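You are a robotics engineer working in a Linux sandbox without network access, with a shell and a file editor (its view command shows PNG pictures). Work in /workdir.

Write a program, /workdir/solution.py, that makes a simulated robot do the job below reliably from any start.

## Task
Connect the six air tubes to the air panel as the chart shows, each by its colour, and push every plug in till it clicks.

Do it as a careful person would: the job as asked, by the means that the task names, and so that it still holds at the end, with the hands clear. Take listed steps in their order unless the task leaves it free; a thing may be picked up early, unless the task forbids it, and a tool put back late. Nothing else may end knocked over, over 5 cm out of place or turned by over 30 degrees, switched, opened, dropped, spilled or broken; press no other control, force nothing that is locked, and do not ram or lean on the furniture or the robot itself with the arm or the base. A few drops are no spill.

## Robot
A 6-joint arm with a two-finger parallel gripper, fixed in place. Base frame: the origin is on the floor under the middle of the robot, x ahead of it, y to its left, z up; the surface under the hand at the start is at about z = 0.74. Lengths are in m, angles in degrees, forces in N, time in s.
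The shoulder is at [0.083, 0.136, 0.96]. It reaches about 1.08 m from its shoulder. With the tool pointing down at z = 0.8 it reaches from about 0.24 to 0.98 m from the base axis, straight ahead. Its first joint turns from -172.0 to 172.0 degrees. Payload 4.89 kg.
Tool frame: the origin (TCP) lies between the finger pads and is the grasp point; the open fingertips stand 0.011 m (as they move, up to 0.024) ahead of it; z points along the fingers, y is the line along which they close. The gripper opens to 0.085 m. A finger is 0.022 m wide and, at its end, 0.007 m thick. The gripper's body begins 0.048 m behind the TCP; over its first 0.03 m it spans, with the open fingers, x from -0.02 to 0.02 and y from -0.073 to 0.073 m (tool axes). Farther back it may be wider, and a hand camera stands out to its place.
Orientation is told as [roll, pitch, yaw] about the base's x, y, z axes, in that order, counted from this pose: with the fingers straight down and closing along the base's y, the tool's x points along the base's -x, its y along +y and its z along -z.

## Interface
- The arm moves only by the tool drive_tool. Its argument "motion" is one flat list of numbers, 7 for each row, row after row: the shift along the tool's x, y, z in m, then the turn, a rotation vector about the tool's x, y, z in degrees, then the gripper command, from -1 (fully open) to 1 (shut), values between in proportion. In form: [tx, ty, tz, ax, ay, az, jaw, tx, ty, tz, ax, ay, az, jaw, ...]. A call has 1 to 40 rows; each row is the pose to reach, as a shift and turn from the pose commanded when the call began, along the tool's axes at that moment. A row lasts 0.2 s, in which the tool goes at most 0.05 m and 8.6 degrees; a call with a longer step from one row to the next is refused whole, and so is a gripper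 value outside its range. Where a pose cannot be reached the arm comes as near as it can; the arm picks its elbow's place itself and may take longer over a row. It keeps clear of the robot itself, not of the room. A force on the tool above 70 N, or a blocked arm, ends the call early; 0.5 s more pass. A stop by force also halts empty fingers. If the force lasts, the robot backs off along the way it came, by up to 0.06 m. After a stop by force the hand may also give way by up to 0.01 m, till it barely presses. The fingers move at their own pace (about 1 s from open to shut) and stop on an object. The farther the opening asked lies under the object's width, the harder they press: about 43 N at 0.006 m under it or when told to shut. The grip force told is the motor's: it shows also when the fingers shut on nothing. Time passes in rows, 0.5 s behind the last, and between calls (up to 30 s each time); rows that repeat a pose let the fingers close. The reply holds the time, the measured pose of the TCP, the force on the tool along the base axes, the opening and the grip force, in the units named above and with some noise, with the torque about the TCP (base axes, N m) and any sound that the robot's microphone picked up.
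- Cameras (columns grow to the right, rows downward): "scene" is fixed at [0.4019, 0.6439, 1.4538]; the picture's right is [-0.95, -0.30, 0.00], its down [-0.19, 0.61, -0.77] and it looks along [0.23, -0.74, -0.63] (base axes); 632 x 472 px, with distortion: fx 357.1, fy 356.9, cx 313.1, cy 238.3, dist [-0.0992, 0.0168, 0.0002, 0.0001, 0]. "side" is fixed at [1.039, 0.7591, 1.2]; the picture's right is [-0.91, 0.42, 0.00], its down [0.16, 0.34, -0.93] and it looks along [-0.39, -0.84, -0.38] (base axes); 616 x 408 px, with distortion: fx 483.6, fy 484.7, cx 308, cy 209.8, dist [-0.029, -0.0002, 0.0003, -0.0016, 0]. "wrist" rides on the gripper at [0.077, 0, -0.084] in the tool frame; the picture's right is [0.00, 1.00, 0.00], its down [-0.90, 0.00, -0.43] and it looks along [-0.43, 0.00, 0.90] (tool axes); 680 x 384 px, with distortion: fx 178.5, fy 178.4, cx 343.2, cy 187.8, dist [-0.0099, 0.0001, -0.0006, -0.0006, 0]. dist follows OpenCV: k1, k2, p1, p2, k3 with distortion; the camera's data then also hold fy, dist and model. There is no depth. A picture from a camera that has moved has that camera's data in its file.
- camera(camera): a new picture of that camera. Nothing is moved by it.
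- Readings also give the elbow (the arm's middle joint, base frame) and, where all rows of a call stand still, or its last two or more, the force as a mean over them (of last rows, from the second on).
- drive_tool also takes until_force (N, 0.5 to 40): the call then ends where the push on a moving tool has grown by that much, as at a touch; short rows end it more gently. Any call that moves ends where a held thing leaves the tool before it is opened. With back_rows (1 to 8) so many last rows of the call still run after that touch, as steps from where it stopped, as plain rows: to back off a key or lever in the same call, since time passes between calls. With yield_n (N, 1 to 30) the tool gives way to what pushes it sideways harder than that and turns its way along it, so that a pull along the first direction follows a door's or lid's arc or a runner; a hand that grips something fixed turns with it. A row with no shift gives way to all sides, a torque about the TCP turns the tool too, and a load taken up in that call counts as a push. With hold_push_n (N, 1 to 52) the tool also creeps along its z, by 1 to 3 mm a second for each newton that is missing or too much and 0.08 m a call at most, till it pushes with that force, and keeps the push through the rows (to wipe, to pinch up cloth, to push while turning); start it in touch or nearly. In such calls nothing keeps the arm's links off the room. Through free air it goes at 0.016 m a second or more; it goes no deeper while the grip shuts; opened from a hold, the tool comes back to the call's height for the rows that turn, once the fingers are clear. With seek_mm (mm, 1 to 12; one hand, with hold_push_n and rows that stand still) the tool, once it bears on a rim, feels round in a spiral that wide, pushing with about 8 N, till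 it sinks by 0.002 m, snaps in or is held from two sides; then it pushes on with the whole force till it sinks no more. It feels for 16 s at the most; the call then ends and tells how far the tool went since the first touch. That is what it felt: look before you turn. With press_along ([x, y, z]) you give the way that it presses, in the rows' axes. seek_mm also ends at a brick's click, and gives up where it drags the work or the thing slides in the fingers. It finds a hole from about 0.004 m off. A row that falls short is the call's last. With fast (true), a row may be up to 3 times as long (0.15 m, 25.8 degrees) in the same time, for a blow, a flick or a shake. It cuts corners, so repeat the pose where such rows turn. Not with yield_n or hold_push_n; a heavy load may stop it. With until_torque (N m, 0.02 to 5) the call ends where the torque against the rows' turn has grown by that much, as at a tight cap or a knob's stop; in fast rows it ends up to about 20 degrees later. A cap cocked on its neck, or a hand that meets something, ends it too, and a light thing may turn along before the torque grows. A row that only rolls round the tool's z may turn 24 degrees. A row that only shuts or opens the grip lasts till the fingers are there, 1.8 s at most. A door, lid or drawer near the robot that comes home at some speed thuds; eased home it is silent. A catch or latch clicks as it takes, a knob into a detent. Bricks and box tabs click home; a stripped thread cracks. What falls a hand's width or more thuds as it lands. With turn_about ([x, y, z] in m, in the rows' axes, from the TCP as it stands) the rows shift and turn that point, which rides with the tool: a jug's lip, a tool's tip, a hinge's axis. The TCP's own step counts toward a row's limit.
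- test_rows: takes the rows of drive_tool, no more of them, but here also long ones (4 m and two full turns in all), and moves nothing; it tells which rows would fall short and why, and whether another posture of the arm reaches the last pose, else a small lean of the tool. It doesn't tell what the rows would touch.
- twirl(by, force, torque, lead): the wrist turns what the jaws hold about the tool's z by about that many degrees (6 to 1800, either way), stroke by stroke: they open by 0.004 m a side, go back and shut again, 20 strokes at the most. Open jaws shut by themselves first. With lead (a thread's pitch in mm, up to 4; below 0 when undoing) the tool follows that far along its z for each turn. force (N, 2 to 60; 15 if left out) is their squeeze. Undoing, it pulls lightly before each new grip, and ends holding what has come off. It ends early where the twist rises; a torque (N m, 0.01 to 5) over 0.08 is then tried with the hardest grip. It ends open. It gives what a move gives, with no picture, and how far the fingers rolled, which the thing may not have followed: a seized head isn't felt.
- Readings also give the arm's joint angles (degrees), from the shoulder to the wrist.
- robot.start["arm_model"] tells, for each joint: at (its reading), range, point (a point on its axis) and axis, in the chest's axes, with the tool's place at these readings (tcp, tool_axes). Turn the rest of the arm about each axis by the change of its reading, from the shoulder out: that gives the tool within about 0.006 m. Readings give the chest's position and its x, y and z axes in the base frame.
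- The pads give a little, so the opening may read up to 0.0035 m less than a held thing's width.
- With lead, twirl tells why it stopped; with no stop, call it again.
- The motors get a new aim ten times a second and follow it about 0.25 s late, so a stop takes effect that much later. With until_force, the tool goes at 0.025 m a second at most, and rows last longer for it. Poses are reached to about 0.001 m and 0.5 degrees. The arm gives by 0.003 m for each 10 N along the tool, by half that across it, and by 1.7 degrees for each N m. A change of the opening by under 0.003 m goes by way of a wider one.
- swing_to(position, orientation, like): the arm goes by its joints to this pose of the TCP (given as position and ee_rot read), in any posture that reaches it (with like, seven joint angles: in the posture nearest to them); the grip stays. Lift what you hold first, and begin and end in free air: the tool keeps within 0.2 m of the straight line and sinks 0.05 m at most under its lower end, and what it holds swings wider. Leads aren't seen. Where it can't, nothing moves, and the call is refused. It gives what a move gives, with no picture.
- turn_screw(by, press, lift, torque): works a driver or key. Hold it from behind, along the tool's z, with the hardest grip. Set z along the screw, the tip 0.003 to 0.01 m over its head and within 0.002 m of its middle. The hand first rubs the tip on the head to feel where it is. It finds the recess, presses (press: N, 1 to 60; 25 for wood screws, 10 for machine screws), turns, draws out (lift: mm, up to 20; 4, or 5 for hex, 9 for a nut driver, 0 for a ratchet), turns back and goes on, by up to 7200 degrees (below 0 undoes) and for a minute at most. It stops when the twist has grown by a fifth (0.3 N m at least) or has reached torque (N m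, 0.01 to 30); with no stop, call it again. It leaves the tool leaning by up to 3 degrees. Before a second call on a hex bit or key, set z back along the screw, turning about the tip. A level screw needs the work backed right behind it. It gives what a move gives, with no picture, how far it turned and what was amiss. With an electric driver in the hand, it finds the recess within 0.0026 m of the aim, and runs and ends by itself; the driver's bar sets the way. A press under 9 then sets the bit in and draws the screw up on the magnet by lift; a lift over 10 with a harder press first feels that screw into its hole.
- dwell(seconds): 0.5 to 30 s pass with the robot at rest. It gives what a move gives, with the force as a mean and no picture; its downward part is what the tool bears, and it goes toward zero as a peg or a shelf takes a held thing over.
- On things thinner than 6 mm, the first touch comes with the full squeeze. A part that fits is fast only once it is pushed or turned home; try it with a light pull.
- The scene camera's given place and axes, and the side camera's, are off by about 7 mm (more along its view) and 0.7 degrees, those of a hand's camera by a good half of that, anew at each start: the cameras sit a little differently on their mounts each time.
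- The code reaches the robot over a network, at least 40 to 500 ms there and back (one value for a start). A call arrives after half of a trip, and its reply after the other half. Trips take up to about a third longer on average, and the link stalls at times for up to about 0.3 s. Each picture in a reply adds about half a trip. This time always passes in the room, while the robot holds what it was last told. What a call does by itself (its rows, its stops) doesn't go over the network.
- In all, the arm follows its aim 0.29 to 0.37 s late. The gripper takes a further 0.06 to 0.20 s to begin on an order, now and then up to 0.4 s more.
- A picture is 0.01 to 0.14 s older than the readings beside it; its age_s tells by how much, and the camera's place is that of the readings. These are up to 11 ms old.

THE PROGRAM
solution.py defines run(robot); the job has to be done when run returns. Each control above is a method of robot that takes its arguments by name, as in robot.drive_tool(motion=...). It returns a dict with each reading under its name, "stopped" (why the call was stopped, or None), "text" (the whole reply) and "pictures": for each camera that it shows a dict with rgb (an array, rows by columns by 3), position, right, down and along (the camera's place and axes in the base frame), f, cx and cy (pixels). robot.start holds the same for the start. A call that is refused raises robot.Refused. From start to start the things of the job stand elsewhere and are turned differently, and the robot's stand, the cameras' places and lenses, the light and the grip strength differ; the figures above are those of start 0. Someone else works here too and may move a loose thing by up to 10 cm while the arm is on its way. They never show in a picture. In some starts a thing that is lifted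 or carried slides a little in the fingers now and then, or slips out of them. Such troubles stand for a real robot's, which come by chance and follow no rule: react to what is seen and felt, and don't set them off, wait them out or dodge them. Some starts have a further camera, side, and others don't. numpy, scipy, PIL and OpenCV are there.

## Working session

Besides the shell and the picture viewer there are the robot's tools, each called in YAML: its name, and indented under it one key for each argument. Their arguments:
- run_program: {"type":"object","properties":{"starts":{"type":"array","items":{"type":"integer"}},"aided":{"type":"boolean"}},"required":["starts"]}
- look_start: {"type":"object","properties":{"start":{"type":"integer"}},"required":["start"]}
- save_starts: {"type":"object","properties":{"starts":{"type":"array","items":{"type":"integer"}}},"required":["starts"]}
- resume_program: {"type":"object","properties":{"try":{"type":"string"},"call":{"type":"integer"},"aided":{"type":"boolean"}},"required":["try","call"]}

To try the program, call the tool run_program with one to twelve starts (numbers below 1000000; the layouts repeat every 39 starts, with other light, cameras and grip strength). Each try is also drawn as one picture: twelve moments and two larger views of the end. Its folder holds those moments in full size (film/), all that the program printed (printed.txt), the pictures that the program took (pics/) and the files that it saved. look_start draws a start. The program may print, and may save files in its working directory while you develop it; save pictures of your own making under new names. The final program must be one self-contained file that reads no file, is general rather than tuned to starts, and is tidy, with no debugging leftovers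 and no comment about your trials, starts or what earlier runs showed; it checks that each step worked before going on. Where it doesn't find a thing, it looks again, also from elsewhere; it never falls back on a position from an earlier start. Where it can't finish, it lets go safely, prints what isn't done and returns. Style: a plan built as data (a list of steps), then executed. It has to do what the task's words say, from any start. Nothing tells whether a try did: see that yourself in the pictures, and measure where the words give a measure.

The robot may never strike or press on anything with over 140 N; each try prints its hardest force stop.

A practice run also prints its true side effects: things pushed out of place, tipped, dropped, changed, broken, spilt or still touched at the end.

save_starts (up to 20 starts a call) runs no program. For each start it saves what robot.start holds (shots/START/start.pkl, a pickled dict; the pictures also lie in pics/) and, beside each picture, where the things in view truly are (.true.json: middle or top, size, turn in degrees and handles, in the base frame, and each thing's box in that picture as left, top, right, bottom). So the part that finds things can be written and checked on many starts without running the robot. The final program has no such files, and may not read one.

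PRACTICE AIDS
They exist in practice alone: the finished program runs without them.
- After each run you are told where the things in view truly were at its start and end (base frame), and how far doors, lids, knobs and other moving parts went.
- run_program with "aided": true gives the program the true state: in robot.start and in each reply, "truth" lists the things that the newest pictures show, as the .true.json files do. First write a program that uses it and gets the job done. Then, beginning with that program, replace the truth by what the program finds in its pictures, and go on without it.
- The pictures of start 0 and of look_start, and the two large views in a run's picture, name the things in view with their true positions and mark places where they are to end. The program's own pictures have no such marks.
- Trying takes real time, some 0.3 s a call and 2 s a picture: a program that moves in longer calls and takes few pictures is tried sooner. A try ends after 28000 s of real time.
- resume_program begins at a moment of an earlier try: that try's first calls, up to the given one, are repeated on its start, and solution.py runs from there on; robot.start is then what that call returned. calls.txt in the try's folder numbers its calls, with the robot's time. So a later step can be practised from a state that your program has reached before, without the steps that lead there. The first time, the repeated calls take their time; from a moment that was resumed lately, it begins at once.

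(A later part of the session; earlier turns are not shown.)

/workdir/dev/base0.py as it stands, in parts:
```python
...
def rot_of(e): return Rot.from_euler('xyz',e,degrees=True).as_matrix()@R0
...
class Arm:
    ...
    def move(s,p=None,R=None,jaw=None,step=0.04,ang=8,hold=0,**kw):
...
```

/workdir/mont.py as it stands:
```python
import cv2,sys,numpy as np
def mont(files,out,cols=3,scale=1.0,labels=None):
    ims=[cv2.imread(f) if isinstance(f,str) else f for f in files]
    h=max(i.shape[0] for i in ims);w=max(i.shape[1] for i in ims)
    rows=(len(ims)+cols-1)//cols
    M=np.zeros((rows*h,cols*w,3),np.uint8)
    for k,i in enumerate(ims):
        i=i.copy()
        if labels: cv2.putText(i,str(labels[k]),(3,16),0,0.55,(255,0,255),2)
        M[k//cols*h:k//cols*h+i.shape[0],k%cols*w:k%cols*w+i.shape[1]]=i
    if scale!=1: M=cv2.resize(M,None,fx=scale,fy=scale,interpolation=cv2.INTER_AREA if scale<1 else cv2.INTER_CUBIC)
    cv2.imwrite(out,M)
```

View /workdir/view/a.png

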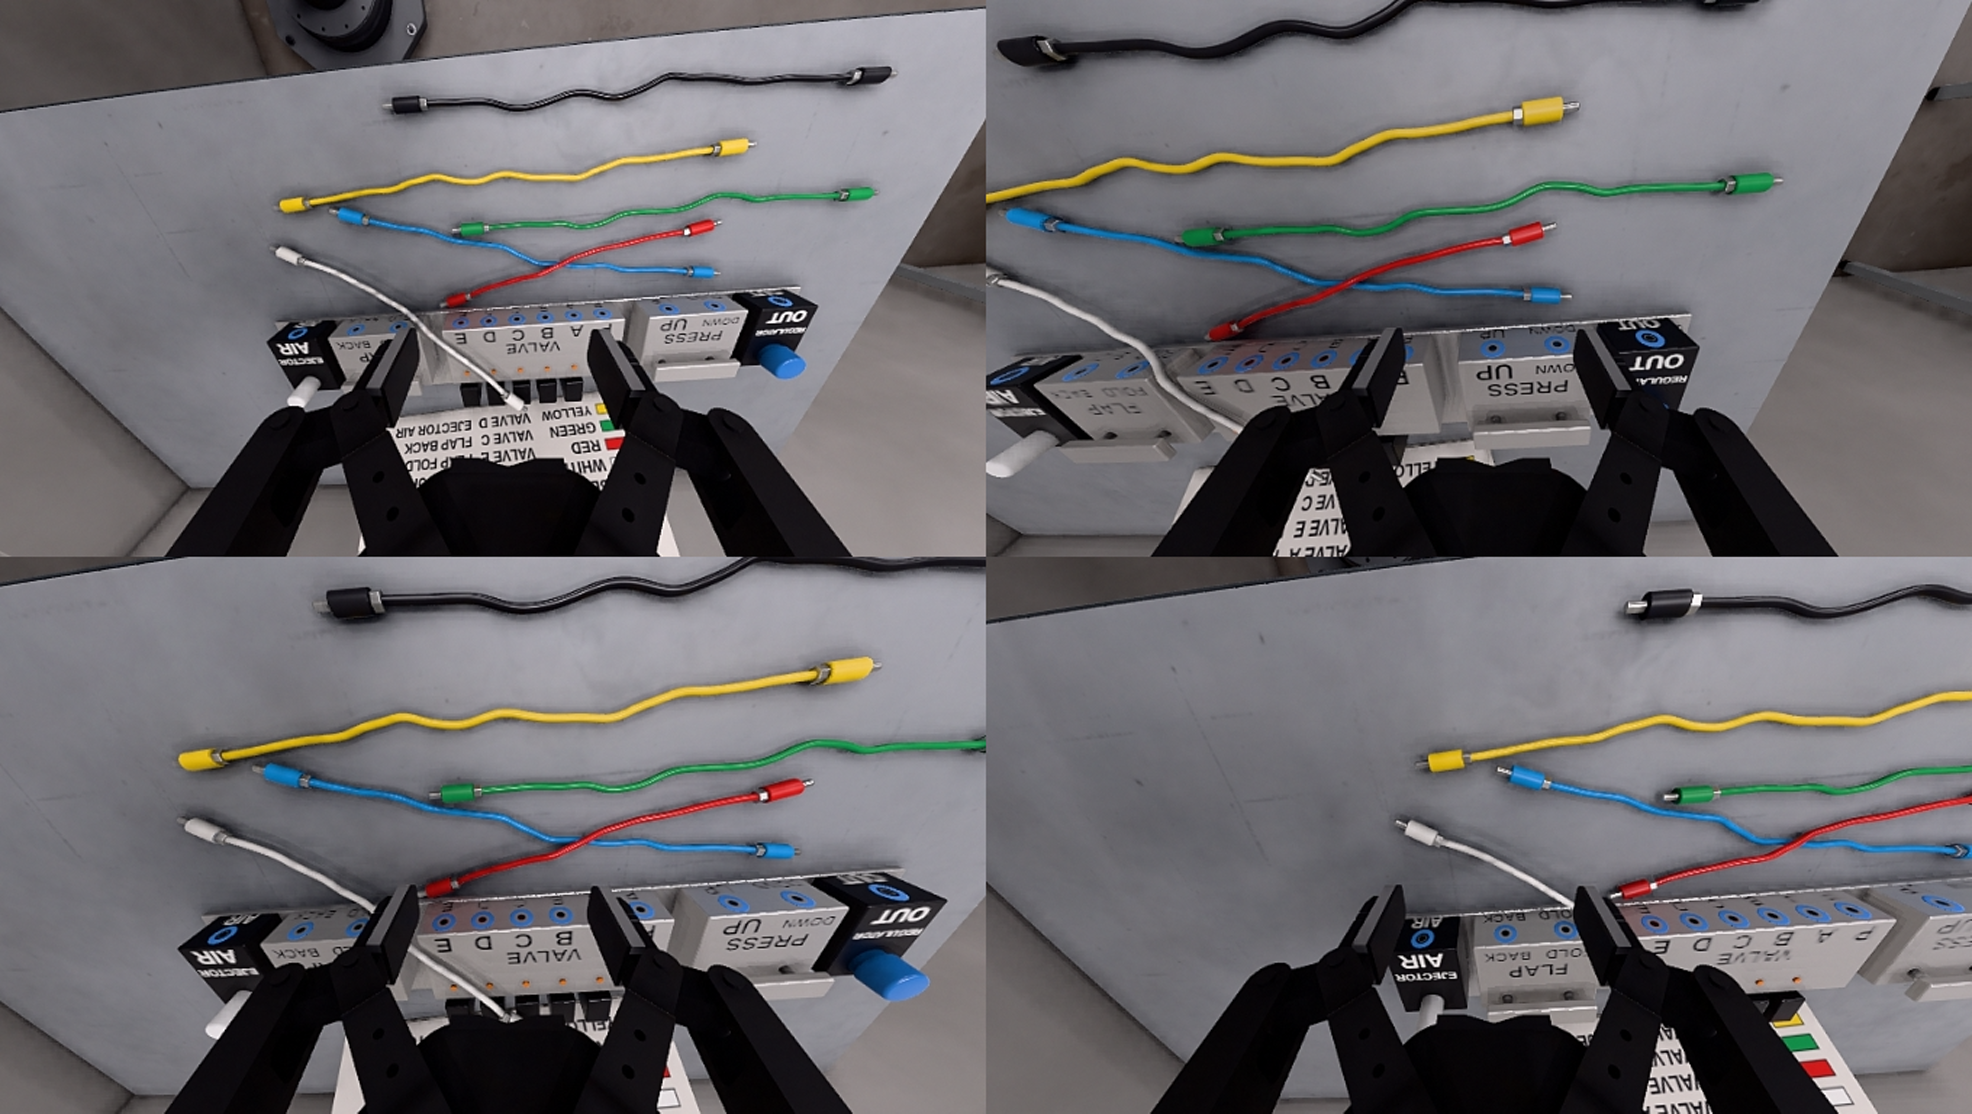

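```bash
cd /workdir; cat dev/base0.py > solution.py; cat >> solution.py <<'E'
def run(robot):
    a=Arm(robot)
    yaw=-43
    n=np.array([np.cos(np.radians(yaw)),np.sin(np.radians(yaw)),0]); u=np.array([-n[1],n[0],0])
    c=np.array([0.74,-0.17,0.])
    L=[]
    def shot():
        o=a.shot(); L.append((a.last['position'],a.last['ee_rot'],o['pictures']['wrist']))
    a.move(c-0.1*n+[0,0,0.95],rot_of([0,0,yaw]),jaw=-1,hold=2)
    for k,dy,pit,rol,z,b in [(0.25,0,-30,0,0.84,0.05),(0.15,25,-30,0,0.85,0.05),(0.05,-20,-30,0,0.85,0.05),(0,0,-35,0,0.85,0.08),(-0.15,0,-30,0,0.85,0.05),(-0.25,20,-30,0,0.85,0.05),(-0.25,0,0,0,0.83,0.05),(-0.1,0,0,15,0.85,0.05),(0.1,0,0,-15,0.83,0.05),(0.2,0,0,0,0.80,0.04),(0.,80,0,0,0.87,0.08),(0.,-80,0,0,0.87,0.08),(0.,0,10,0,0.93,0.05)]:
        a.move(c-b*n+k*u+[0,0,z],rot_of([rol,pit,yaw+dy]),hold=3)
        shot()
    pickle.dump(L,open('views.pkl','wb'))
E
```

```text
(no output)
```

run_program:
  starts: [0]

```text
start 0: the program ran to its end; ended at 38 s after 27 calls; force stops 0; side effects: none; picture: runs/004_start0/film.png
truly, at the start (base frame, m): black air tube middle [0.683, 0.093, 0.743]; black plug middle [0.844, 0.246, 0.747], turned -52.0 degrees; black plug middle [0.523, -0.059, 0.747], turned 135.0 degrees; blue air tube middle [0.724, -0.091, 0.744]; blue plug middle [0.904, 0.029, 0.747], turned -53.0 degrees; blue plug middle [0.532, -0.193, 0.747], turned 121.0 degrees; white air tube middle [0.661, -0.25, 0.776]; white plug middle [0.83, -0.246, 0.805], turned 87.0 degrees; white plug middle [0.496, -0.286, 0.748], turned -76.0 degrees; red air tube middle [0.766, -0.069, 0.748]; red plug middle [0.851, 0.06, 0.747], turned 147.0 degrees; red plug middle [0.691, -0.205, 0.747], turned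 -29.0 degrees; green air tube middle [0.799, 0.04, 0.743]; green plug middle [0.951, 0.195, 0.747], turned -46.0 degrees; green plug middle [0.647, -0.116, 0.747], turned -48.0 degrees; yellow air tube middle [0.639, -0.048, 0.743]
truly, at the end (base frame, m): black air tube middle [0.683, 0.093, 0.743]; black plug middle [0.844, 0.246, 0.747], turned -52.0 degrees; black plug middle [0.523, -0.059, 0.747], turned 135.0 degrees; blue air tube middle [0.724, -0.091, 0.744]; blue plug middle [0.904, 0.029, 0.747], turned -53.0 degrees; blue plug middle [0.532, -0.193, 0.747], turned 121.0 degrees; white air tube middle [0.661, -0.25, 0.776]; white plug middle [0.83, -0.246, 0.805], turned 87.0 degrees; white plug middle [0.496, -0.286, 0.748], turned -76.0 degrees; red air tube middle [0.766, -0.069, 0.748]; red plug middle [0.851, 0.06, 0.747], turned 147.0 degrees; red plug middle [0.691, -0.205, 0.747], turned -29.0 degrees; green air tube middle [0.799, 0.04, 0.743]; green plug middle [0.951, 0.195, 0.747], turned -46.0 degrees; green plug middle [0.647, -0.116, 0.747], turned -48.0 degrees; yellow air tube middle [0.639, -0.048, 0.743]
t position: [0.0001, -0.0, 0.9599]; chest axes: [[1.0, 0.0, 0.0], [0.0, 1.0, 0.0], [0.0, 0.0, 1.0]]
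cam rt 0.6 taken ['stopped', 'text', 'taken', 'pictures']
move [0.8471 0.0036 0.8   ] [  0.   0. -43.] rt 1.1 [] | time: 25.1; position: [0.8473, 0.0031, 0.7999]; ee_rot: [0.1, -0.2, -43.2]; force: [0.0, 0.7, -0.2]; mean force: [0.66, 0.48, 0.23]; wrist_torque: [0.01, -0.04, -0.01]; grip_width: 0.0851; gripper_force: 0.0; joint angles: [-9.6, 50.9, 0.0, 67.4, 118.5, 90.0, 33.7]; elbow: [0.3864, -0.0508, 1.2293]; joints allow a turn about the tool's z of: [140.0, -200.0]; chest position: [0.0001, -0.0, 0.9599]; chest axes: [[1.0, 0.0, 0.0], [0.0, 1.0, 0.0], [0.0, 0.0, 1.0]]
cam rt 0.8 taken ['stopped', 'text', 'taken', 'pictures']
move [ 0.6815 -0.1154  0.87  ] [ 0.  0. 37.] rt 1.4 [] | time: 28.7; position: [0.6828, -0.1155, 0.8686]; ee_rot: [-0.1, -0.2, 37.1]; force: [-0.6, 0.1, -0.2]; mean force: [-0.69, -0.03, 0.24]; wrist_torque: [-0.02, 0.01, -0.03]; grip_width: 0.0851; gripper_force: 0.1; joint angles: [-22.8, 27.7, 0.0, 97.5, 125.3, 89.9, -59.8]; elbow: [0.2447, -0.0698, 1.3348]; joints allow a turn about the tool's z of: [230.0, -110.0]; chest position: [0.0001, -0.0, 0.9599]; chest axes: [[1.0, 0.0, 0.0], [0.0, 1.0, 0.0], [0.0, 0.0, 1.0]]
cam rt 0.8 taken ['stopped', 'text', 'taken', 'pictures']
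move [ 0.6815 -0.1154  0.87  ] [   0.    0. -123.] rt 1.7 [] | time: 34.3; position: [0.6817, -0.1159, 0.8697]; ee_rot: [0.0, 0.0, -122.9]; force: [0.4, -0.6, 0.3]; mean force: [-0.03, -0.02, 0.0]; wrist_torque: [-0.03, 0.02, -0.02]; grip_width: 0.0851; gripper_force: 0.0; joint angles: [-22.8, 27.6, 0.0, 97.3, 125.0, 90.0, 100.2]; elbow: [0.2441, -0.0685, 1.3362]; joints allow a turn about the tool's z of: [70.0, -270.0]; chest position: [0.0001, -0.0, 0.9599]; chest axes: [[1.0, 0.0, 0.0], [0.0, 1.0, 0.0], [0.0, 0.0, 1.0]]
cam rt 0.8 taken ['stopped', 'text', 'taken', 'pictures']
move [ 0.7034 -0.1359  0.93  ] [ -0.  10. -43.] rt 1.7 [] | time: 37.9; position: [0.7036, -0.1369, 0.9291]; ee_rot: [0.0, 10.1, -43.0]; force: [0.2, -0.3, 0.8]; mean force: [-0.07, -0.28, -0.15]; wrist_torque: [-0.01, 0.01, 0.01]; grip_width: 0.0851; gripper_force: 0.0; joint angles: [-24.9, 30.7, 0.0, 80.4, 101.6, 86.8, 17.9]; elbow: [0.2584, -0.0857, 1.3242]; joints allow a turn about the tool's z of: [150.0, -190.0]; chest position: [0.0001, -0.0, 0.9599]; chest axes: [[1.0, 0.0, 0.0], [0.0, 1.0, 0.0], [0.0, 0.0, 1.0]]
cam rt 0.6 taken ['stopped', 'text', 'taken', 'pictures']
```

```bash
cd /workdir; ls runs; python3 -c "
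from mont import *
import glob
f=sorted(glob.glob('runs/*_start0/pics/*wrist.png'))[-13:]
mont([f[0],f[3],f[5],f[9]],'view/a.png',cols=2,scale=1.45)"
```

```text
003_start0
004_start0
```

View /workdir/view/a.png

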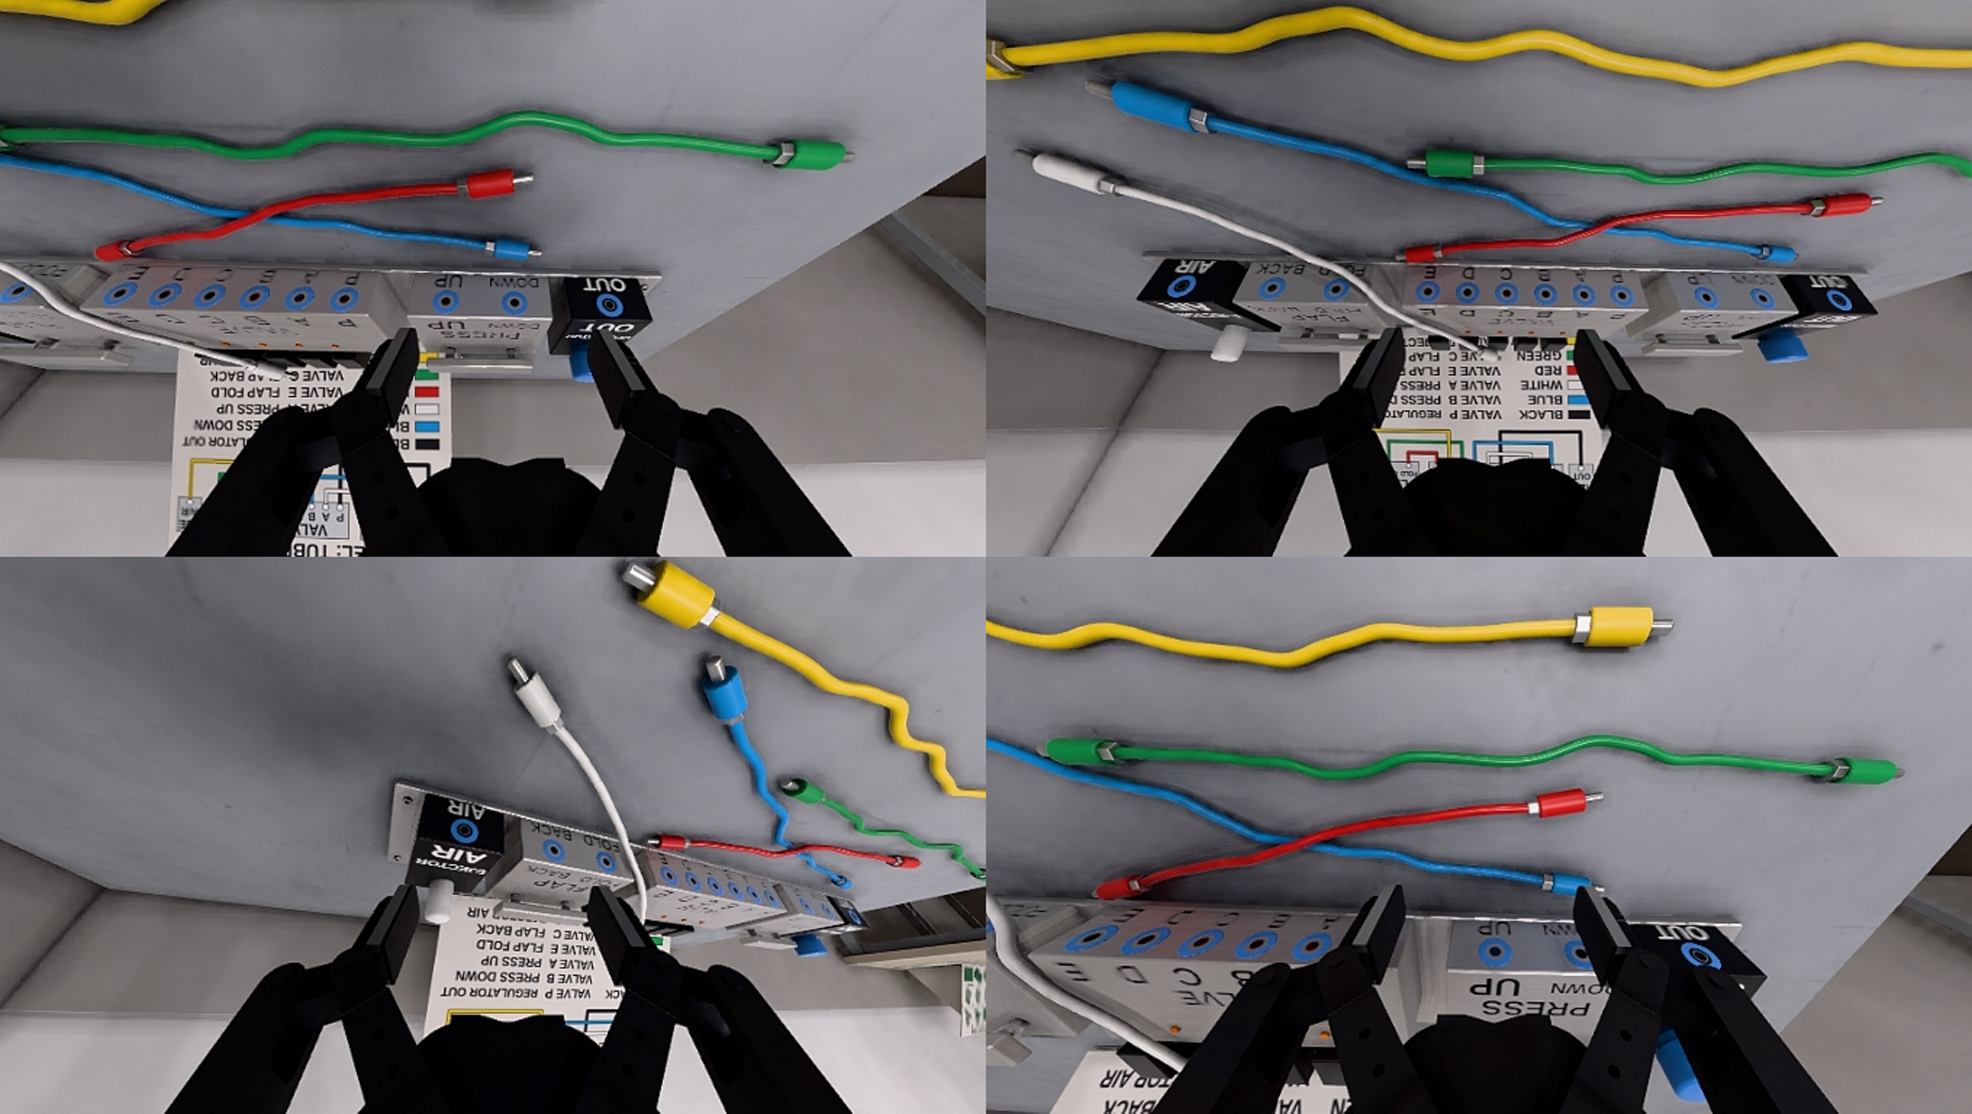

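```bash
cd /workdir; cat > dev/cam0.py <<'E'
import numpy as np, cv2
from scipy.spatial.transform import Rotation as Rot
class View:
    def __init__(s,pic,dx=None):
        s.rgb=pic.get('rgb'); s.o=np.array(pic['position'],float)
        A=np.array([pic['right'],pic['down'],pic['along']],float).T
        u,_,vt=np.linalg.svd(A); s.A=u@vt
        if dx is not None:
            s.o=s.o+s.A@dx[:3]; s.A=s.A@Rot.from_rotvec(dx[3:]).as_matrix()
        s.K=np.array([[pic['f'],0,pic['cx']],[0,pic.get('fy',pic['f']),pic['cy']],[0,0,1.]]); s.d=np.array(pic['dist'],float)
    def proj(s,P):
        q=(np.asarray(P,float)-s.o)@s.A
        x,y=q[...,0]/q[...,2],q[...,1]/q[...,2]; r=x*x+y*y; k1,k2,p1,p2,k3=s.d
        g=1+r*(k1+r*(k2+r*k3))
        return np.stack([s.K[0,0]*(x*g+2*p1*x*y+p2*(r+2*x*x))+s.K[0,2],s.K[1,1]*(y*g+p1*(r+2*y*y)+2*p2*x*y)+s.K[1,2]],-1)
    def ray(s,uv):
        n=cv2.undistortPoints(np.array(uv,float).reshape(-1,1,2),s.K,s.d).reshape(-1,2)
        d=np.c_[n,np.ones(len(n))]@s.A.T
        return d/np.linalg.norm(d,axis=1)[:,None]
    def onz(s,uv,z):
        d=s.ray(uv); return s.o+d*((z-s.o[2])/d[:,2])[:,None]
E
cat > dev/t1.py <<'E'
import pickle,sys
sys.path.insert(0,'dev'); sys.path.insert(0,'.')
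from cam0 import *
from mont import mont
from scipy.optimize import least_squares
L=pickle.load(open('runs/004_start0/views.pkl','rb'))
def rings(rgb):
    f=rgb.astype(np.float32); b=(f[...,2]-f[...,0])/(f[...,2]+20)
    b=cv2.resize(b,None,fx=4,fy=4,interpolation=cv2.INTER_CUBIC)
    m=(b>0.3).astype(np.uint8)
    cs,h=cv2.findContours(m,cv2.RETR_CCOMP,cv2.CHAIN_APPROX_NONE)
    out=[]
    for c,hh in zip(cs,h[0]):
        if hh[3]<0 and hh[2]>=0 and len(c)>40:
            e=cv2.fitEllipse(c)
            if abs(cv2.contourArea(c)/(np.pi/4*e[1][0]*e[1][1])-1)<0.04: out.append(((e[0][0]+.5)/4-.5,(e[0][1]+.5)/4-.5,e[1][0]/4,e[1][1]/4))
    return np.array(out).reshape(-1,4)
yaw=-43
n=np.array([np.cos(np.radians(yaw)),np.sin(np.radians(yaw)),0]); u=np.array([-n[1],n[0],0]); c=np.array([0.74,-0.17,0.])
for p,e,pic in L:
    r=rings(pic['rgb']); v=View(pic)
    P=v.onz(r[:,:2],0.775) if len(r) else np.zeros((0,3))
    o=np.argsort((P-c)@u)
    print(np.round((P-c)@u*1000)[o],np.round((P-c)@n*1000)[o])
E
python3 dev/t1.py
```

```text
[-42.  -8.  26.  60.  94. 128. 207. 262. 340.] [12. 14. 15. 17. 19. 21. 25. 27. 31.]
[-41.  -6.  28.  62.  97. 132. 213. 268.] [11. 13. 15. 16. 18. 20. 24. 26.]
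[-183. -129.  -51.  -16.   18.   53.   88.  123.  204.  260.] [ 9. 11. 15. 17. 18. 20. 22. 23. 27. 30.]
[-258. -181. -127.  -48.  -13.   23.   58.   94.  130.  213.  270.  353.] [ 7. 10. 13. 17. 19. 21. 23. 25. 27. 31. 34. 39.]
[-259. -182. -127.  -47.  -11.   25.   61.   97.  133.  216.  275.] [ 8. 11. 14. 18. 20. 21. 23. 25. 27. 31. 34.]
[-256. -178. -122.  -39.  377.] [ 7. 11. 14. 18. 39.]
[-260. -132.  -54.  -20.   15.   49.] [ 2.  7. 11. 12. 14. 16.]
[-254. -179. -126.  -48.  -14.   20.   54.  123.] [ 2.  5.  7. 11. 12. 13. 15. 18.]
[-117.  -42.   59.   92.  126.  256.  332.] [ 4.  7. 12. 13. 15. 21. 24.]
[-34.  -1.  32.  65.  97. 207. 333.] [ 6.  7.  9. 10. 12. 17. 21.]
[-118.   -7.   27.] [-4.  1.  3.]
[-22.  12.  46.  80. 114.] [ 7.  8.  9. 11. 12.]
[ 22. 332.] [12. 26.]
```

```bash
cd /workdir; cat >> dev/t1.py <<'E'
print()
U0=np.array([-258,-181,-127,-48,-14,20,54,88,122,204,260,338])/1000
obs=[]
for i,(p,e,pic) in enumerate(L):
    r=rings(pic['rgb']); v=View(pic)
    for q in r:
        d=v.ray(q[:2])[0]
        # on the face plane
        nn=n-0.05*u; t=((c+0.010*n-v.o)@nn)/(d@nn); P=v.onz(q[:2],0.777)[0]
        k=np.argmin(abs(U0-(P-c)@u))
        if abs(U0[k]-(P-c)@u)<0.016: obs.append((i,k,q[:2],q[2:]))
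def res(x):
    V=[View(l[2],x[:6]) for l in L]; P=x[6:].reshape(12,3)
    return np.concatenate([V[i].proj(P[k])-q for i,k,q,_ in obs])
x=np.r_[np.zeros(6),(c+U0[:,None]*u+0.015*n+[0,0,0.777]).ravel()]
r=least_squares(res,x,loss='soft_l1',f_scale=0.3,x_scale='jac')
print(len(obs),np.round(r.x[:3]*1000,2),np.round(np.degrees(r.x[3:6]),2),np.median(abs(r.fun)))
P=r.x[6:].reshape(12,3); m=P[3:9].mean(0); uu=(P[-1]-P[0]);uu[2]=0;uu/=np.linalg.norm(uu); nn=np.array([uu[1],-uu[0],0])
print(m,np.degrees(np.arctan2(nn[1],nn[0])))
print(np.round(np.c_[(P-m)@uu,(P-m)@nn,P[:,2]]*1000,2))
E=r.fun.reshape(-1,2)
for i in range(len(L)):
    e=[E[j] for j,o in enumerate(obs) if o[0]==i]
    if e: print(i,np.round(np.mean(e,0),2),np.round(np.std(e,0),2),L[i][2]['age_s'],[round(o[3].max()*np.linalg.norm(P[o[1]]-L[i][2]['position'])/178.5*1000,1) for o in obs if o[0]==i][:5])
pickle.dump((r.x[:6],m,uu,nn),open('dev/ba0.pkl','wb'))
from base0 import *
for p,e,pic in L[:4]:
    R=rot_of(e); v=View(pic); print(np.round(R.T@(v.o-p),4),np.round((R.T@v.A).T.ravel(),3))
E
python3 dev/t1.py | tail -32
```

```text
91 [-1.85 -5.45 -9.82] [ 0.31 -0.15 -0.4 ] 0.09977326563208067
[ 0.77105272 -0.14755759  0.77527727] -44.979714508188174
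[[-2.9985e+02 -1.1000e-01  7.7552e+02]
 [-2.2255e+02  2.0000e-02  7.7513e+02]
 [-1.6747e+02 -1.6000e-01  7.7513e+02]
 [-8.7550e+01 -8.0000e-02  7.7540e+02]
 [-5.2480e+01 -2.9000e-01  7.7537e+02]
 [-1.7450e+01 -1.0000e-01  7.7535e+02]
 [ 1.7530e+01  0.0000e+00  7.7533e+02]
 [ 5.2450e+01  2.1000e-01  7.7514e+02]
 [ 8.7490e+01  2.5000e-01  7.7507e+02]
 [ 1.6774e+02  5.9000e-01  7.7504e+02]
 [ 2.2286e+02  6.5000e-01  7.7501e+02]
 [ 3.0001e+02 -1.1000e-01  7.7545e+02]]
0 [0.04 0.03] [0.14 0.04] 0.094 [np.float64(20.7), np.float64(28.6), np.float64(21.5), np.float64(27.0), np.float64(31.1)]
1 [-0.   -0.11] [0.09 0.13] 0.09 [np.float64(22.4), np.float64(21.2), np.float64(21.3), np.float64(24.0), np.float64(28.8)]
2 [-0.01  0.14] [0.05 0.07] 0.091 [np.float64(30.0), np.float64(26.5), np.float64(22.1), np.float64(20.6), np.float64(20.2)]
3 [0.13 0.21] [0.2  0.08] 0.089 [np.float64(37.4), np.float64(52.9), np.float64(32.2), np.float64(25.1), np.float64(22.9)]
4 [ 0.17 -0.16] [0.14 0.04] 0.088 [np.float64(63.9), np.float64(56.4), np.float64(43.8), np.float64(39.3), np.float64(34.6)]
5 [ 0.09 -0.06] [0.09 0.05] 0.096 [np.float64(26.6), np.float64(22.9), np.float64(21.1), np.float64(24.0)]
6 [-0.24 -0.04] [0.15 0.04] 0.086 [np.float64(68.4), np.float64(59.0), np.float64(50.7), np.float64(43.6), np.float64(30.4)]
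7 [-0.03  0.03] [0.06 0.13] 0.085 [np.float64(50.5), np.float64(27.5), np.float64(22.3), np.float64(20.4), np.float64(22.0)]
8 [-0.43 -0.03] [0.26 0.16] 0.086 [np.float64(88.3), np.float64(48.9), np.float64(23.2), np.float64(21.6), np.float64(21.7)]
9 [6.26 0.05] [13.97  0.56] 0.104 [np.float64(42.1), np.float64(22.7), np.float64(33.1), np.float64(39.4), np.float64(47.3)]
10 [-0.22  0.07] [0.02 0.23] 0.096 [np.float64(21.9), np.float64(21.5), np.float64(37.2)]
11 [ 0.07 -0.04] [0.09 0.13] 0.086 [np.float64(20.8), np.float64(22.2), np.float64(24.5), np.float64(29.0), np.float64(36.5)]
12 [0.05 0.19] [0.01 0.1 ] 0.101 [np.float64(50.5), np.float64(20.1)]
[ 0.0775  0.0004 -0.0837] [-0.001  1.    -0.001 -0.904 -0.002 -0.428 -0.428  0.001  0.904]
[ 0.0774  0.0007 -0.0836] [-0.001  1.    -0.001 -0.903 -0.001 -0.43  -0.43   0.001  0.903]
[ 0.0779  0.0001 -0.0838] [-0.     1.    -0.002 -0.904 -0.001 -0.428 -0.428  0.001  0.904]
[ 0.0777  0.0003 -0.0835] [-0.001  1.    -0.002 -0.904 -0.002 -0.428 -0.428  0.002  0.904]
```

```bash
cd /workdir; cat > dev/t2.py <<'E'
import pickle,sys,json
sys.path.insert(0,'dev'); sys.path.insert(0,'.')
from cam0 import *
from mont import mont
L=pickle.load(open('runs/004_start0/views.pkl','rb'))
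dx,m,uu,nn=pickle.load(open('dev/ba0.pkl','rb'))
T=[t for t in json.load(open('shots/0/pics/000_scene.true.json'))['things'] if 'plug' in t['name']]
T+= [dict(name='y',centre=[0.801,0.127,0.747],yaw=135),dict(name='y',centre=[0.476,-0.224,0.747],yaw=-45)]
ims=[]
for t in T:
    c=np.array(t['centre']); y=np.radians(t['yaw']-90); a=np.array([np.cos(y),np.sin(y),0]); b=np.array([-a[1],a[0],0])
    best=None
    for l in L:
        v=View(l[2],dx); q=v.proj(c); d=c-v.o
        if 30<q[0]<650 and 20<q[1]<220:
            sc=np.linalg.norm(d)*(1+3*abs(d@a)/np.linalg.norm(d))
            if best is None or sc<best[0]: best=(sc,v)
    v=best[1]
    X,Y=np.meshgrid(np.arange(-200,200)*0.0002,np.arange(-100,100)*0.0002)
    q=v.proj(c+X[...,None]*a-Y[...,None]*b).astype(np.float32)
    im=cv2.remap(v.rgb[...,::-1],q[...,0],q[...,1],cv2.INTER_CUBIC)
    for k in range(-40,41,5): cv2.line(im,(200+k*5,185 if k%10 else 175),(200+k*5,200),(0,0,0),1)
    for k in range(-20,21,5): cv2.line(im,(0,100+k*5),(10,100+k*5),(0,0,0),1)
    cv2.drawMarker(im,(200,100),(255,0,255),cv2.MARKER_CROSS,10)
    ims.append(im)
mont(ims,'view/a.png',cols=4)
E
python3 dev/t2.py
```

```text
Traceback (most recent call last):
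  File "/workdir/dev/t2.py", line 18, in <module>
    v=best[1]
      ~~~~^^^
TypeError: 'NoneType' object is not subscriptable
```

View /workdir/view/a.png

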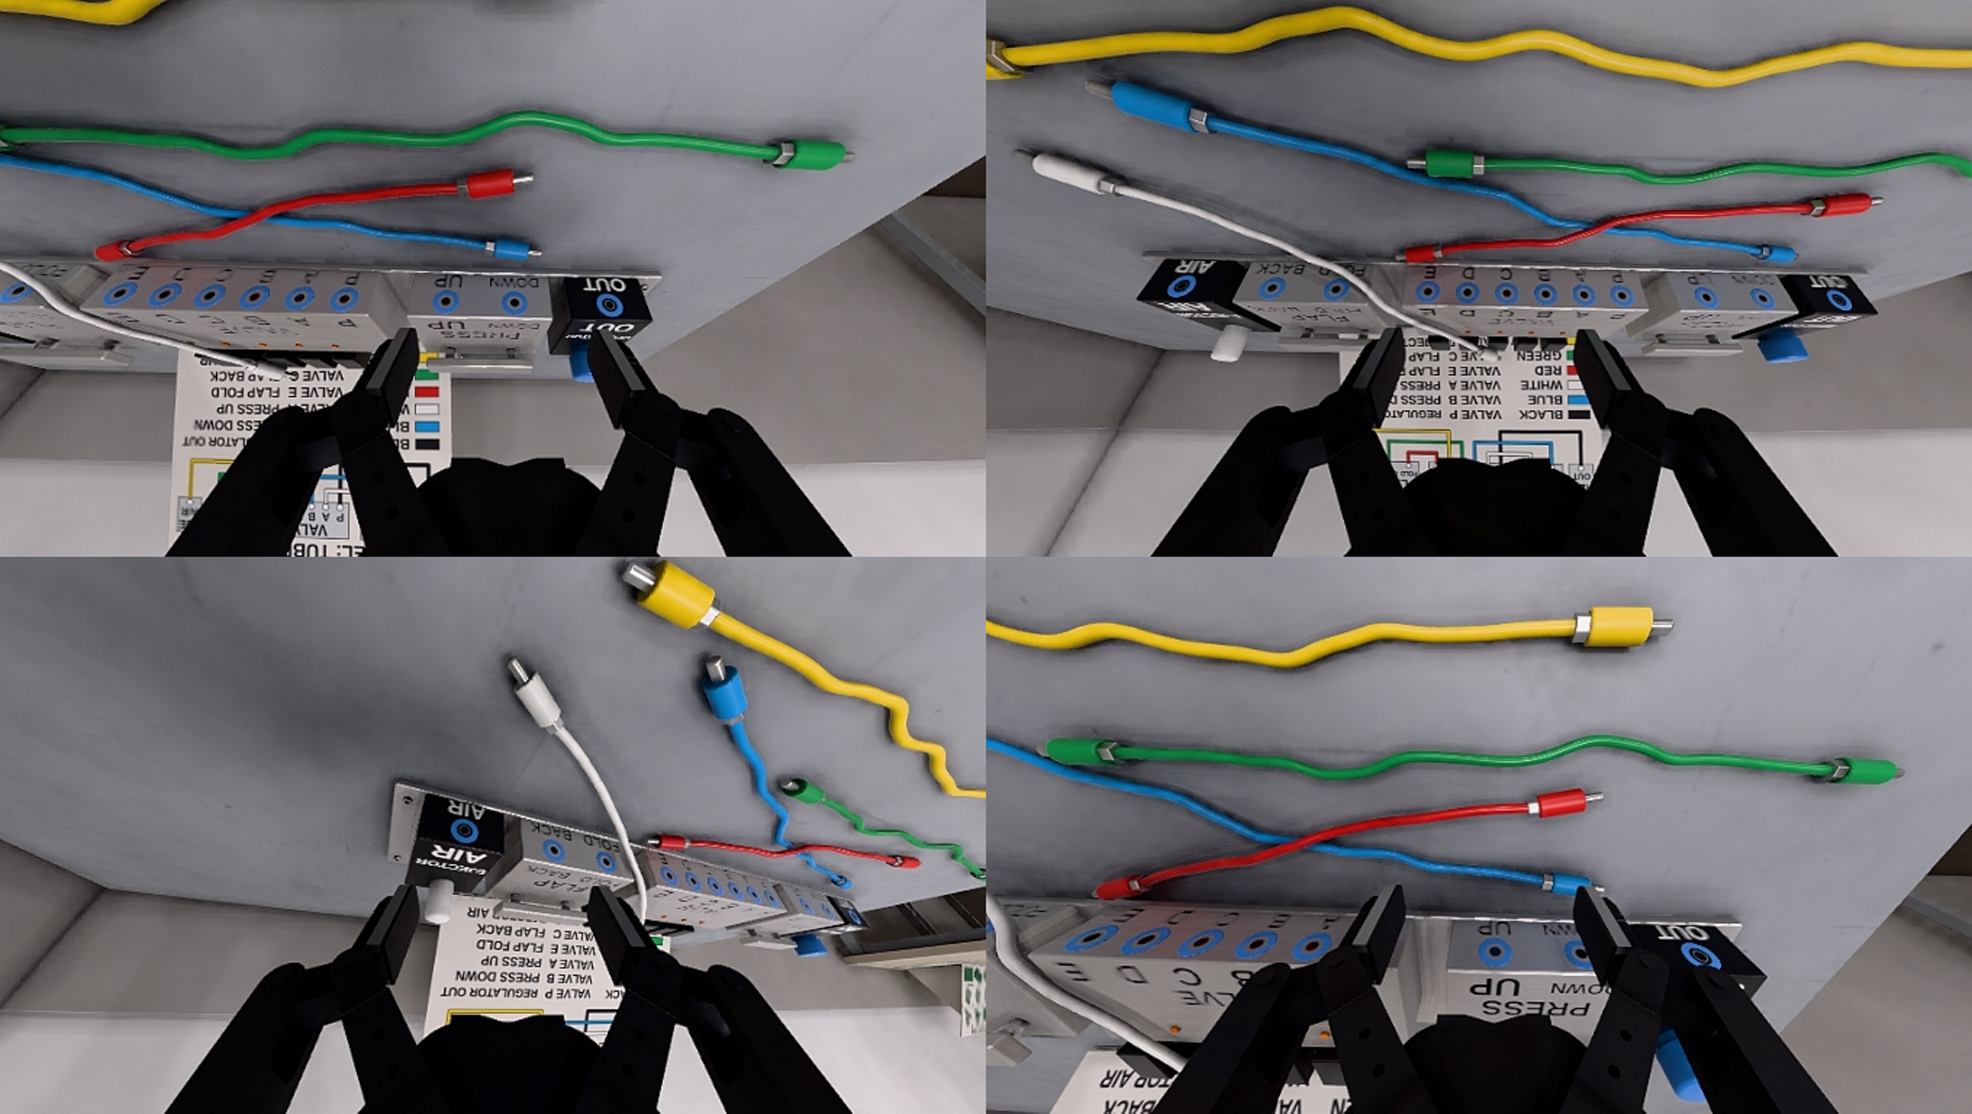

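```bash
cd /workdir; sed -i 's/    v=best\[1\]/    if best is None: continue\n    v=best[1]/' dev/t2.py; python3 dev/t2.py && echo ok
```

```text
ok
```

View /workdir/view/a.png

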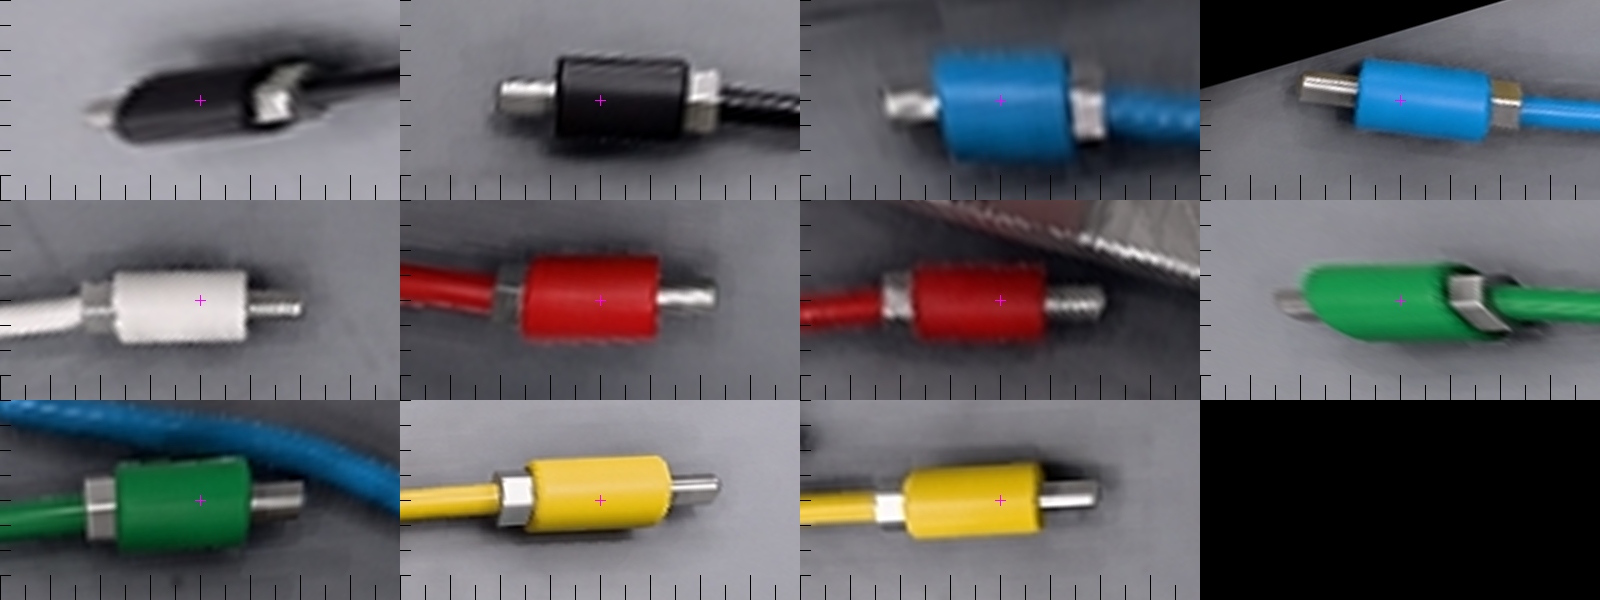

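```bash
cd /workdir; cat > dev/base1.py <<'E'
import numpy as np, cv2, pickle, time, os, re
from scipy.spatial.transform import Rotation as Rot
R0=np.diag([-1.,1,-1])
def rot_of(e): return Rot.from_euler('xyz',e,degrees=True).as_matrix()@R0
def euler_of(R): return Rot.from_matrix(R@R0).as_euler('xyz',degrees=True)
def jaw_of(w): return float(np.clip(1-2*w/0.085,-1,1))
class Arm:
    def __init__(s,robot,jaw=-1.):
        s.r=robot; s.jaw=jaw; s.take(robot.start)
    def take(s,o):
        s.last=o; s.p=np.array(o['position']); s.R=rot_of(o['ee_rot'])
    def show(s,tag,o):
        t=re.sub(r'(joint angles|elbow|joints allow[^:]*|chest \w+): [^\n]*\n?','',o['text'])
        print(tag,'|',t.replace('\n','; '))
    def rel(s,d,rv=(0,0,0),jaw=None,step=0.04,ang=8,hold=0,tag='rel',**kw):
        if jaw is not None: s.jaw=jaw
        d=s.R.T@np.array(d,float); rv=np.array(rv,float)
        n=max(1,int(np.ceil(max(np.linalg.norm(d)/step,np.linalg.norm(rv)/ang))))
        rows=[[*(d*min(k,n)/n),*(rv*min(k,n)/n),s.jaw] for k in range(1,n+1+hold)]
        o=s.r.drive_tool(motion=[float(x) for r in rows for x in r],**kw)
        s.take(o); s.show(tag,o)
        return o
    def move(s,p=None,R=None,**kw):
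        p=s.p if p is None else np.array(p,float); R=s.R if R is None else R
        return s.rel(p-s.p,Rot.from_matrix(s.R.T@R).as_rotvec(degrees=True),tag=f'move {np.round(p,4)} {np.round(euler_of(R),1)}',**kw)
    def shot(s,c='wrist'):
        return s.r.camera(camera=c)
E
cat dev/base1.py > solution.py; cat >> solution.py <<'E'
def run(robot):
    a=Arm(robot)
    yaw=-45; n=np.array([np.cos(np.radians(yaw)),np.sin(np.radians(yaw)),0]); u=np.array([-n[1],n[0],0]); m=np.array([0.77105,-0.14756,0.7752]); Z=np.array([0,0,1.])
    y=47; ax=np.array([np.cos(np.radians(y)),np.sin(np.radians(y)),0])
    S=np.array([0.801,0.127,0.747])+0.0015*np.array([-.707,.707,0])-0.002*ax
    a.move(S+0.08*Z,rot_of([0,0,y]),jaw=jaw_of(0.03),hold=2); a.shot()
    a.move(S+0.019*Z,rot_of([0,0,y]),hold=1); a.shot()
    a.rel(-0.01*Z,step=0.002,until_force=5)
    a.rel(0.001*Z,hold=1)
    dz=a.p[2]-0.747
    a.rel([0,0,0],jaw=1); a.shot()
    a.rel(0.08*Z,hold=2); a.shot()
    P=m-0.0525*u
    a.move(P-0.05*n+(0.04+dz)*Z,rot_of([0,0,yaw]),hold=2,step=0.025); a.shot(); a.shot('side')
    for k in range(3): a.move(P-0.033*n+dz*Z,rot_of([0,0,yaw]),hold=2)
    a.shot()
    for k in range(14):
        o=a.rel(0.0015*n,hold=2); print('   ',np.round([(a.p-P)@n*1000,(a.p-P)@u*1000,(a.p-P)[2]*1000],1),np.round([np.array(o['mean force'])@v for v in (n,u,Z)],1) if 'mean force' in o else list(o))
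        if abs(np.array(o['force'])@n)>30: break
    a.shot()
    a.rel([0,0,0],jaw=jaw_of(0.022)); a.rel(0.08*Z,hold=1); a.shot(); a.shot('side')
E
```

```text
(no output)
```

run_program:
  starts: [0]

```text
start 0: the program ran to its end; ended at 40 s after 36 calls; force stops 0; side effects: none; picture: runs/005_start0/film.png
truly, at the start (base frame, m): black air tube middle [0.683, 0.093, 0.743]; black plug middle [0.844, 0.246, 0.747], turned -52.0 degrees; black plug middle [0.523, -0.059, 0.747], turned 135.0 degrees; blue air tube middle [0.724, -0.091, 0.744]; blue plug middle [0.904, 0.029, 0.747], turned -53.0 degrees; blue plug middle [0.532, -0.193, 0.747], turned 121.0 degrees; white air tube middle [0.661, -0.25, 0.776]; white plug middle [0.83, -0.246, 0.805], turned 87.0 degrees; white plug middle [0.496, -0.286, 0.748], turned -76.0 degrees; red air tube middle [0.766, -0.069, 0.748]; red plug middle [0.851, 0.06, 0.747], turned 147.0 degrees; red plug middle [0.691, -0.205, 0.747], turned -29.0 degrees; green air tube middle [0.799, 0.04, 0.743]; green plug middle [0.951, 0.195, 0.747], turned -46.0 degrees; green plug middle [0.647, -0.116, 0.747], turned -48.0 degrees; yellow air tube middle [0.639, -0.048, 0.743]
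truly, at the end (base frame, m): black air tube middle [0.683, 0.093, 0.743]; black plug middle [0.844, 0.246, 0.747], turned -52.0 degrees; black plug middle [0.523, -0.059, 0.747], turned 135.0 degrees; blue air tube middle [0.724, -0.091, 0.744]; blue plug middle [0.904, 0.029, 0.747], turned -53.0 degrees; blue plug middle [0.532, -0.193, 0.747], turned 121.0 degrees; white air tube middle [0.661, -0.25, 0.776]; white plug middle [0.83, -0.246, 0.805], turned 87.0 degrees; white plug middle [0.496, -0.286, 0.748], turned -76.0 degrees; red air tube middle [0.766, -0.069, 0.748]; red plug middle [0.851, 0.06, 0.747], turned 147.0 degrees; red plug middle [0.691, -0.205, 0.747], turned -29.0 degrees; green air tube middle [0.799, 0.04, 0.743]; green plug middle [0.951, 0.195, 0.747], turned -46.0 degrees; green plug middle [0.647, -0.116, 0.747], turned -48.0 degrees; yellow air tube middle [0.511, -0.152, 0.753]
-1.   17.7] [-0.1 -0.1 -0.4]
rel | time: 27.3; position: [0.7171, -0.1688, 0.7933]; ee_rot: [-0.3, 0.0, -45.4]; force: [-0.3, 0.5, 1.1]; mean force: [-0.58, -0.1, 0.98]; wrist_torque: [-0.04, -0.01, -0.01]; grip_width: 0.0139; gripper_force: 42.3; 
    [-23.1  -0.7  18.1] [-0.3 -0.5  1. ]
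rel | time: 28.8; position: [0.7179, -0.1695, 0.7936]; ee_rot: [-0.4, 0.1, -45.4]; force: [-2.6, 0.4, 0.0]; mean force: [-1.98, -0.17, 0.41]; wrist_torque: [-0.01, 0.01, -0.01]; grip_width: 0.0139; gripper_force: 43.2; 
    [-22.1  -0.6  18.4] [-1.3 -1.5  0.4]
rel | time: 30.1; position: [0.7183, -0.1697, 0.7935]; ee_rot: [-0.4, 0.2, -45.4]; force: [-4.1, -0.2, 0.2]; mean force: [-3.2, 0.55, 0.51]; wrist_torque: [-0.03, 0.03, -0.05]; grip_width: 0.0139; gripper_force: 42.5; 
    [-21.6  -0.5  18.3] [-2.7 -1.9  0.5]
rel | time: 31.4; position: [0.7198, -0.1713, 0.7935]; ee_rot: [-0.3, 0.2, -45.3]; force: [-3.6, 2.6, 0.6]; mean force: [-3.35, 1.72, 0.12]; wrist_torque: [0.0, 0.04, 0.0]; grip_width: 0.0139; gripper_force: 43.1; 
    [-19.5  -0.5  18.3] [-3.6 -1.2  0.1]
rel | time: 32.6; position: [0.7204, -0.1719, 0.7934]; ee_rot: [-0.3, 0.3, -45.3]; force: [-4.5, 2.3, 1.6]; mean force: [-4.13, 2.52, 0.88]; wrist_torque: [0.02, 0.03, 0.01]; grip_width: 0.0139; gripper_force: 43.0; 
    [-18.6  -0.5  18.2] [-4.7 -1.1  0.9]
rel | time: 33.9; position: [0.7211, -0.1729, 0.7935]; ee_rot: [-0.3, 0.3, -45.3]; force: [-5.8, 5.9, 3.5]; mean force: [-6.01, 4.66, 2.84]; wrist_torque: [0.02, 0.06, -0.01]; grip_width: 0.0139; gripper_force: 42.7; 
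    [-17.4  -0.7  18.3] [-7.5 -1.   2.8]
rel | time: 35.2; position: [0.7214, -0.1732, 0.7935]; ee_rot: [-0.3, 0.4, -45.3]; force: [-6.5, 5.8, 3.9]; mean force: [-7.23, 5.98, 3.33]; wrist_torque: [0.04, 0.07, 0.03]; grip_width: 0.0139; gripper_force: 43.0; 
    [-17.   -0.7  18.3] [-9.3 -0.9  3.3]
rel | time: 36.5; position: [0.7218, -0.1736, 0.7935]; ee_rot: [-0.3, 0.5, -45.2]; force: [-7.4, 8.7, 4.7]; mean force: [-8.15, 7.79, 4.13]; wrist_torque: [0.11, 0.04, 0.05]; grip_width: 0.0139; gripper_force: 42.5; 
    [-16.4  -0.7  18.3] [-11.3  -0.3   4.1]
rel | time: 38.3; position: [0.7218, -0.1736, 0.7935]; ee_rot: [-0.2, 0.5, -45.2]; force: [0.1, 0.7, 0.3]; mean force: [-0.17, 0.04, -0.19]; wrist_torque: [0.0, 0.01, 0.02]; grip_width: 0.022; gripper_force: 0.1; 
rel | time: 39.8; position: [0.7228, -0.1765, 0.8726]; ee_rot: [-0.2, 0.3, -45.2]; force: [0.0, -0.3, 0.3]; wrist_torque: [-0.01, 0.0, -0.02]; grip_width: 0.022; gripper_force: 0.0;
```

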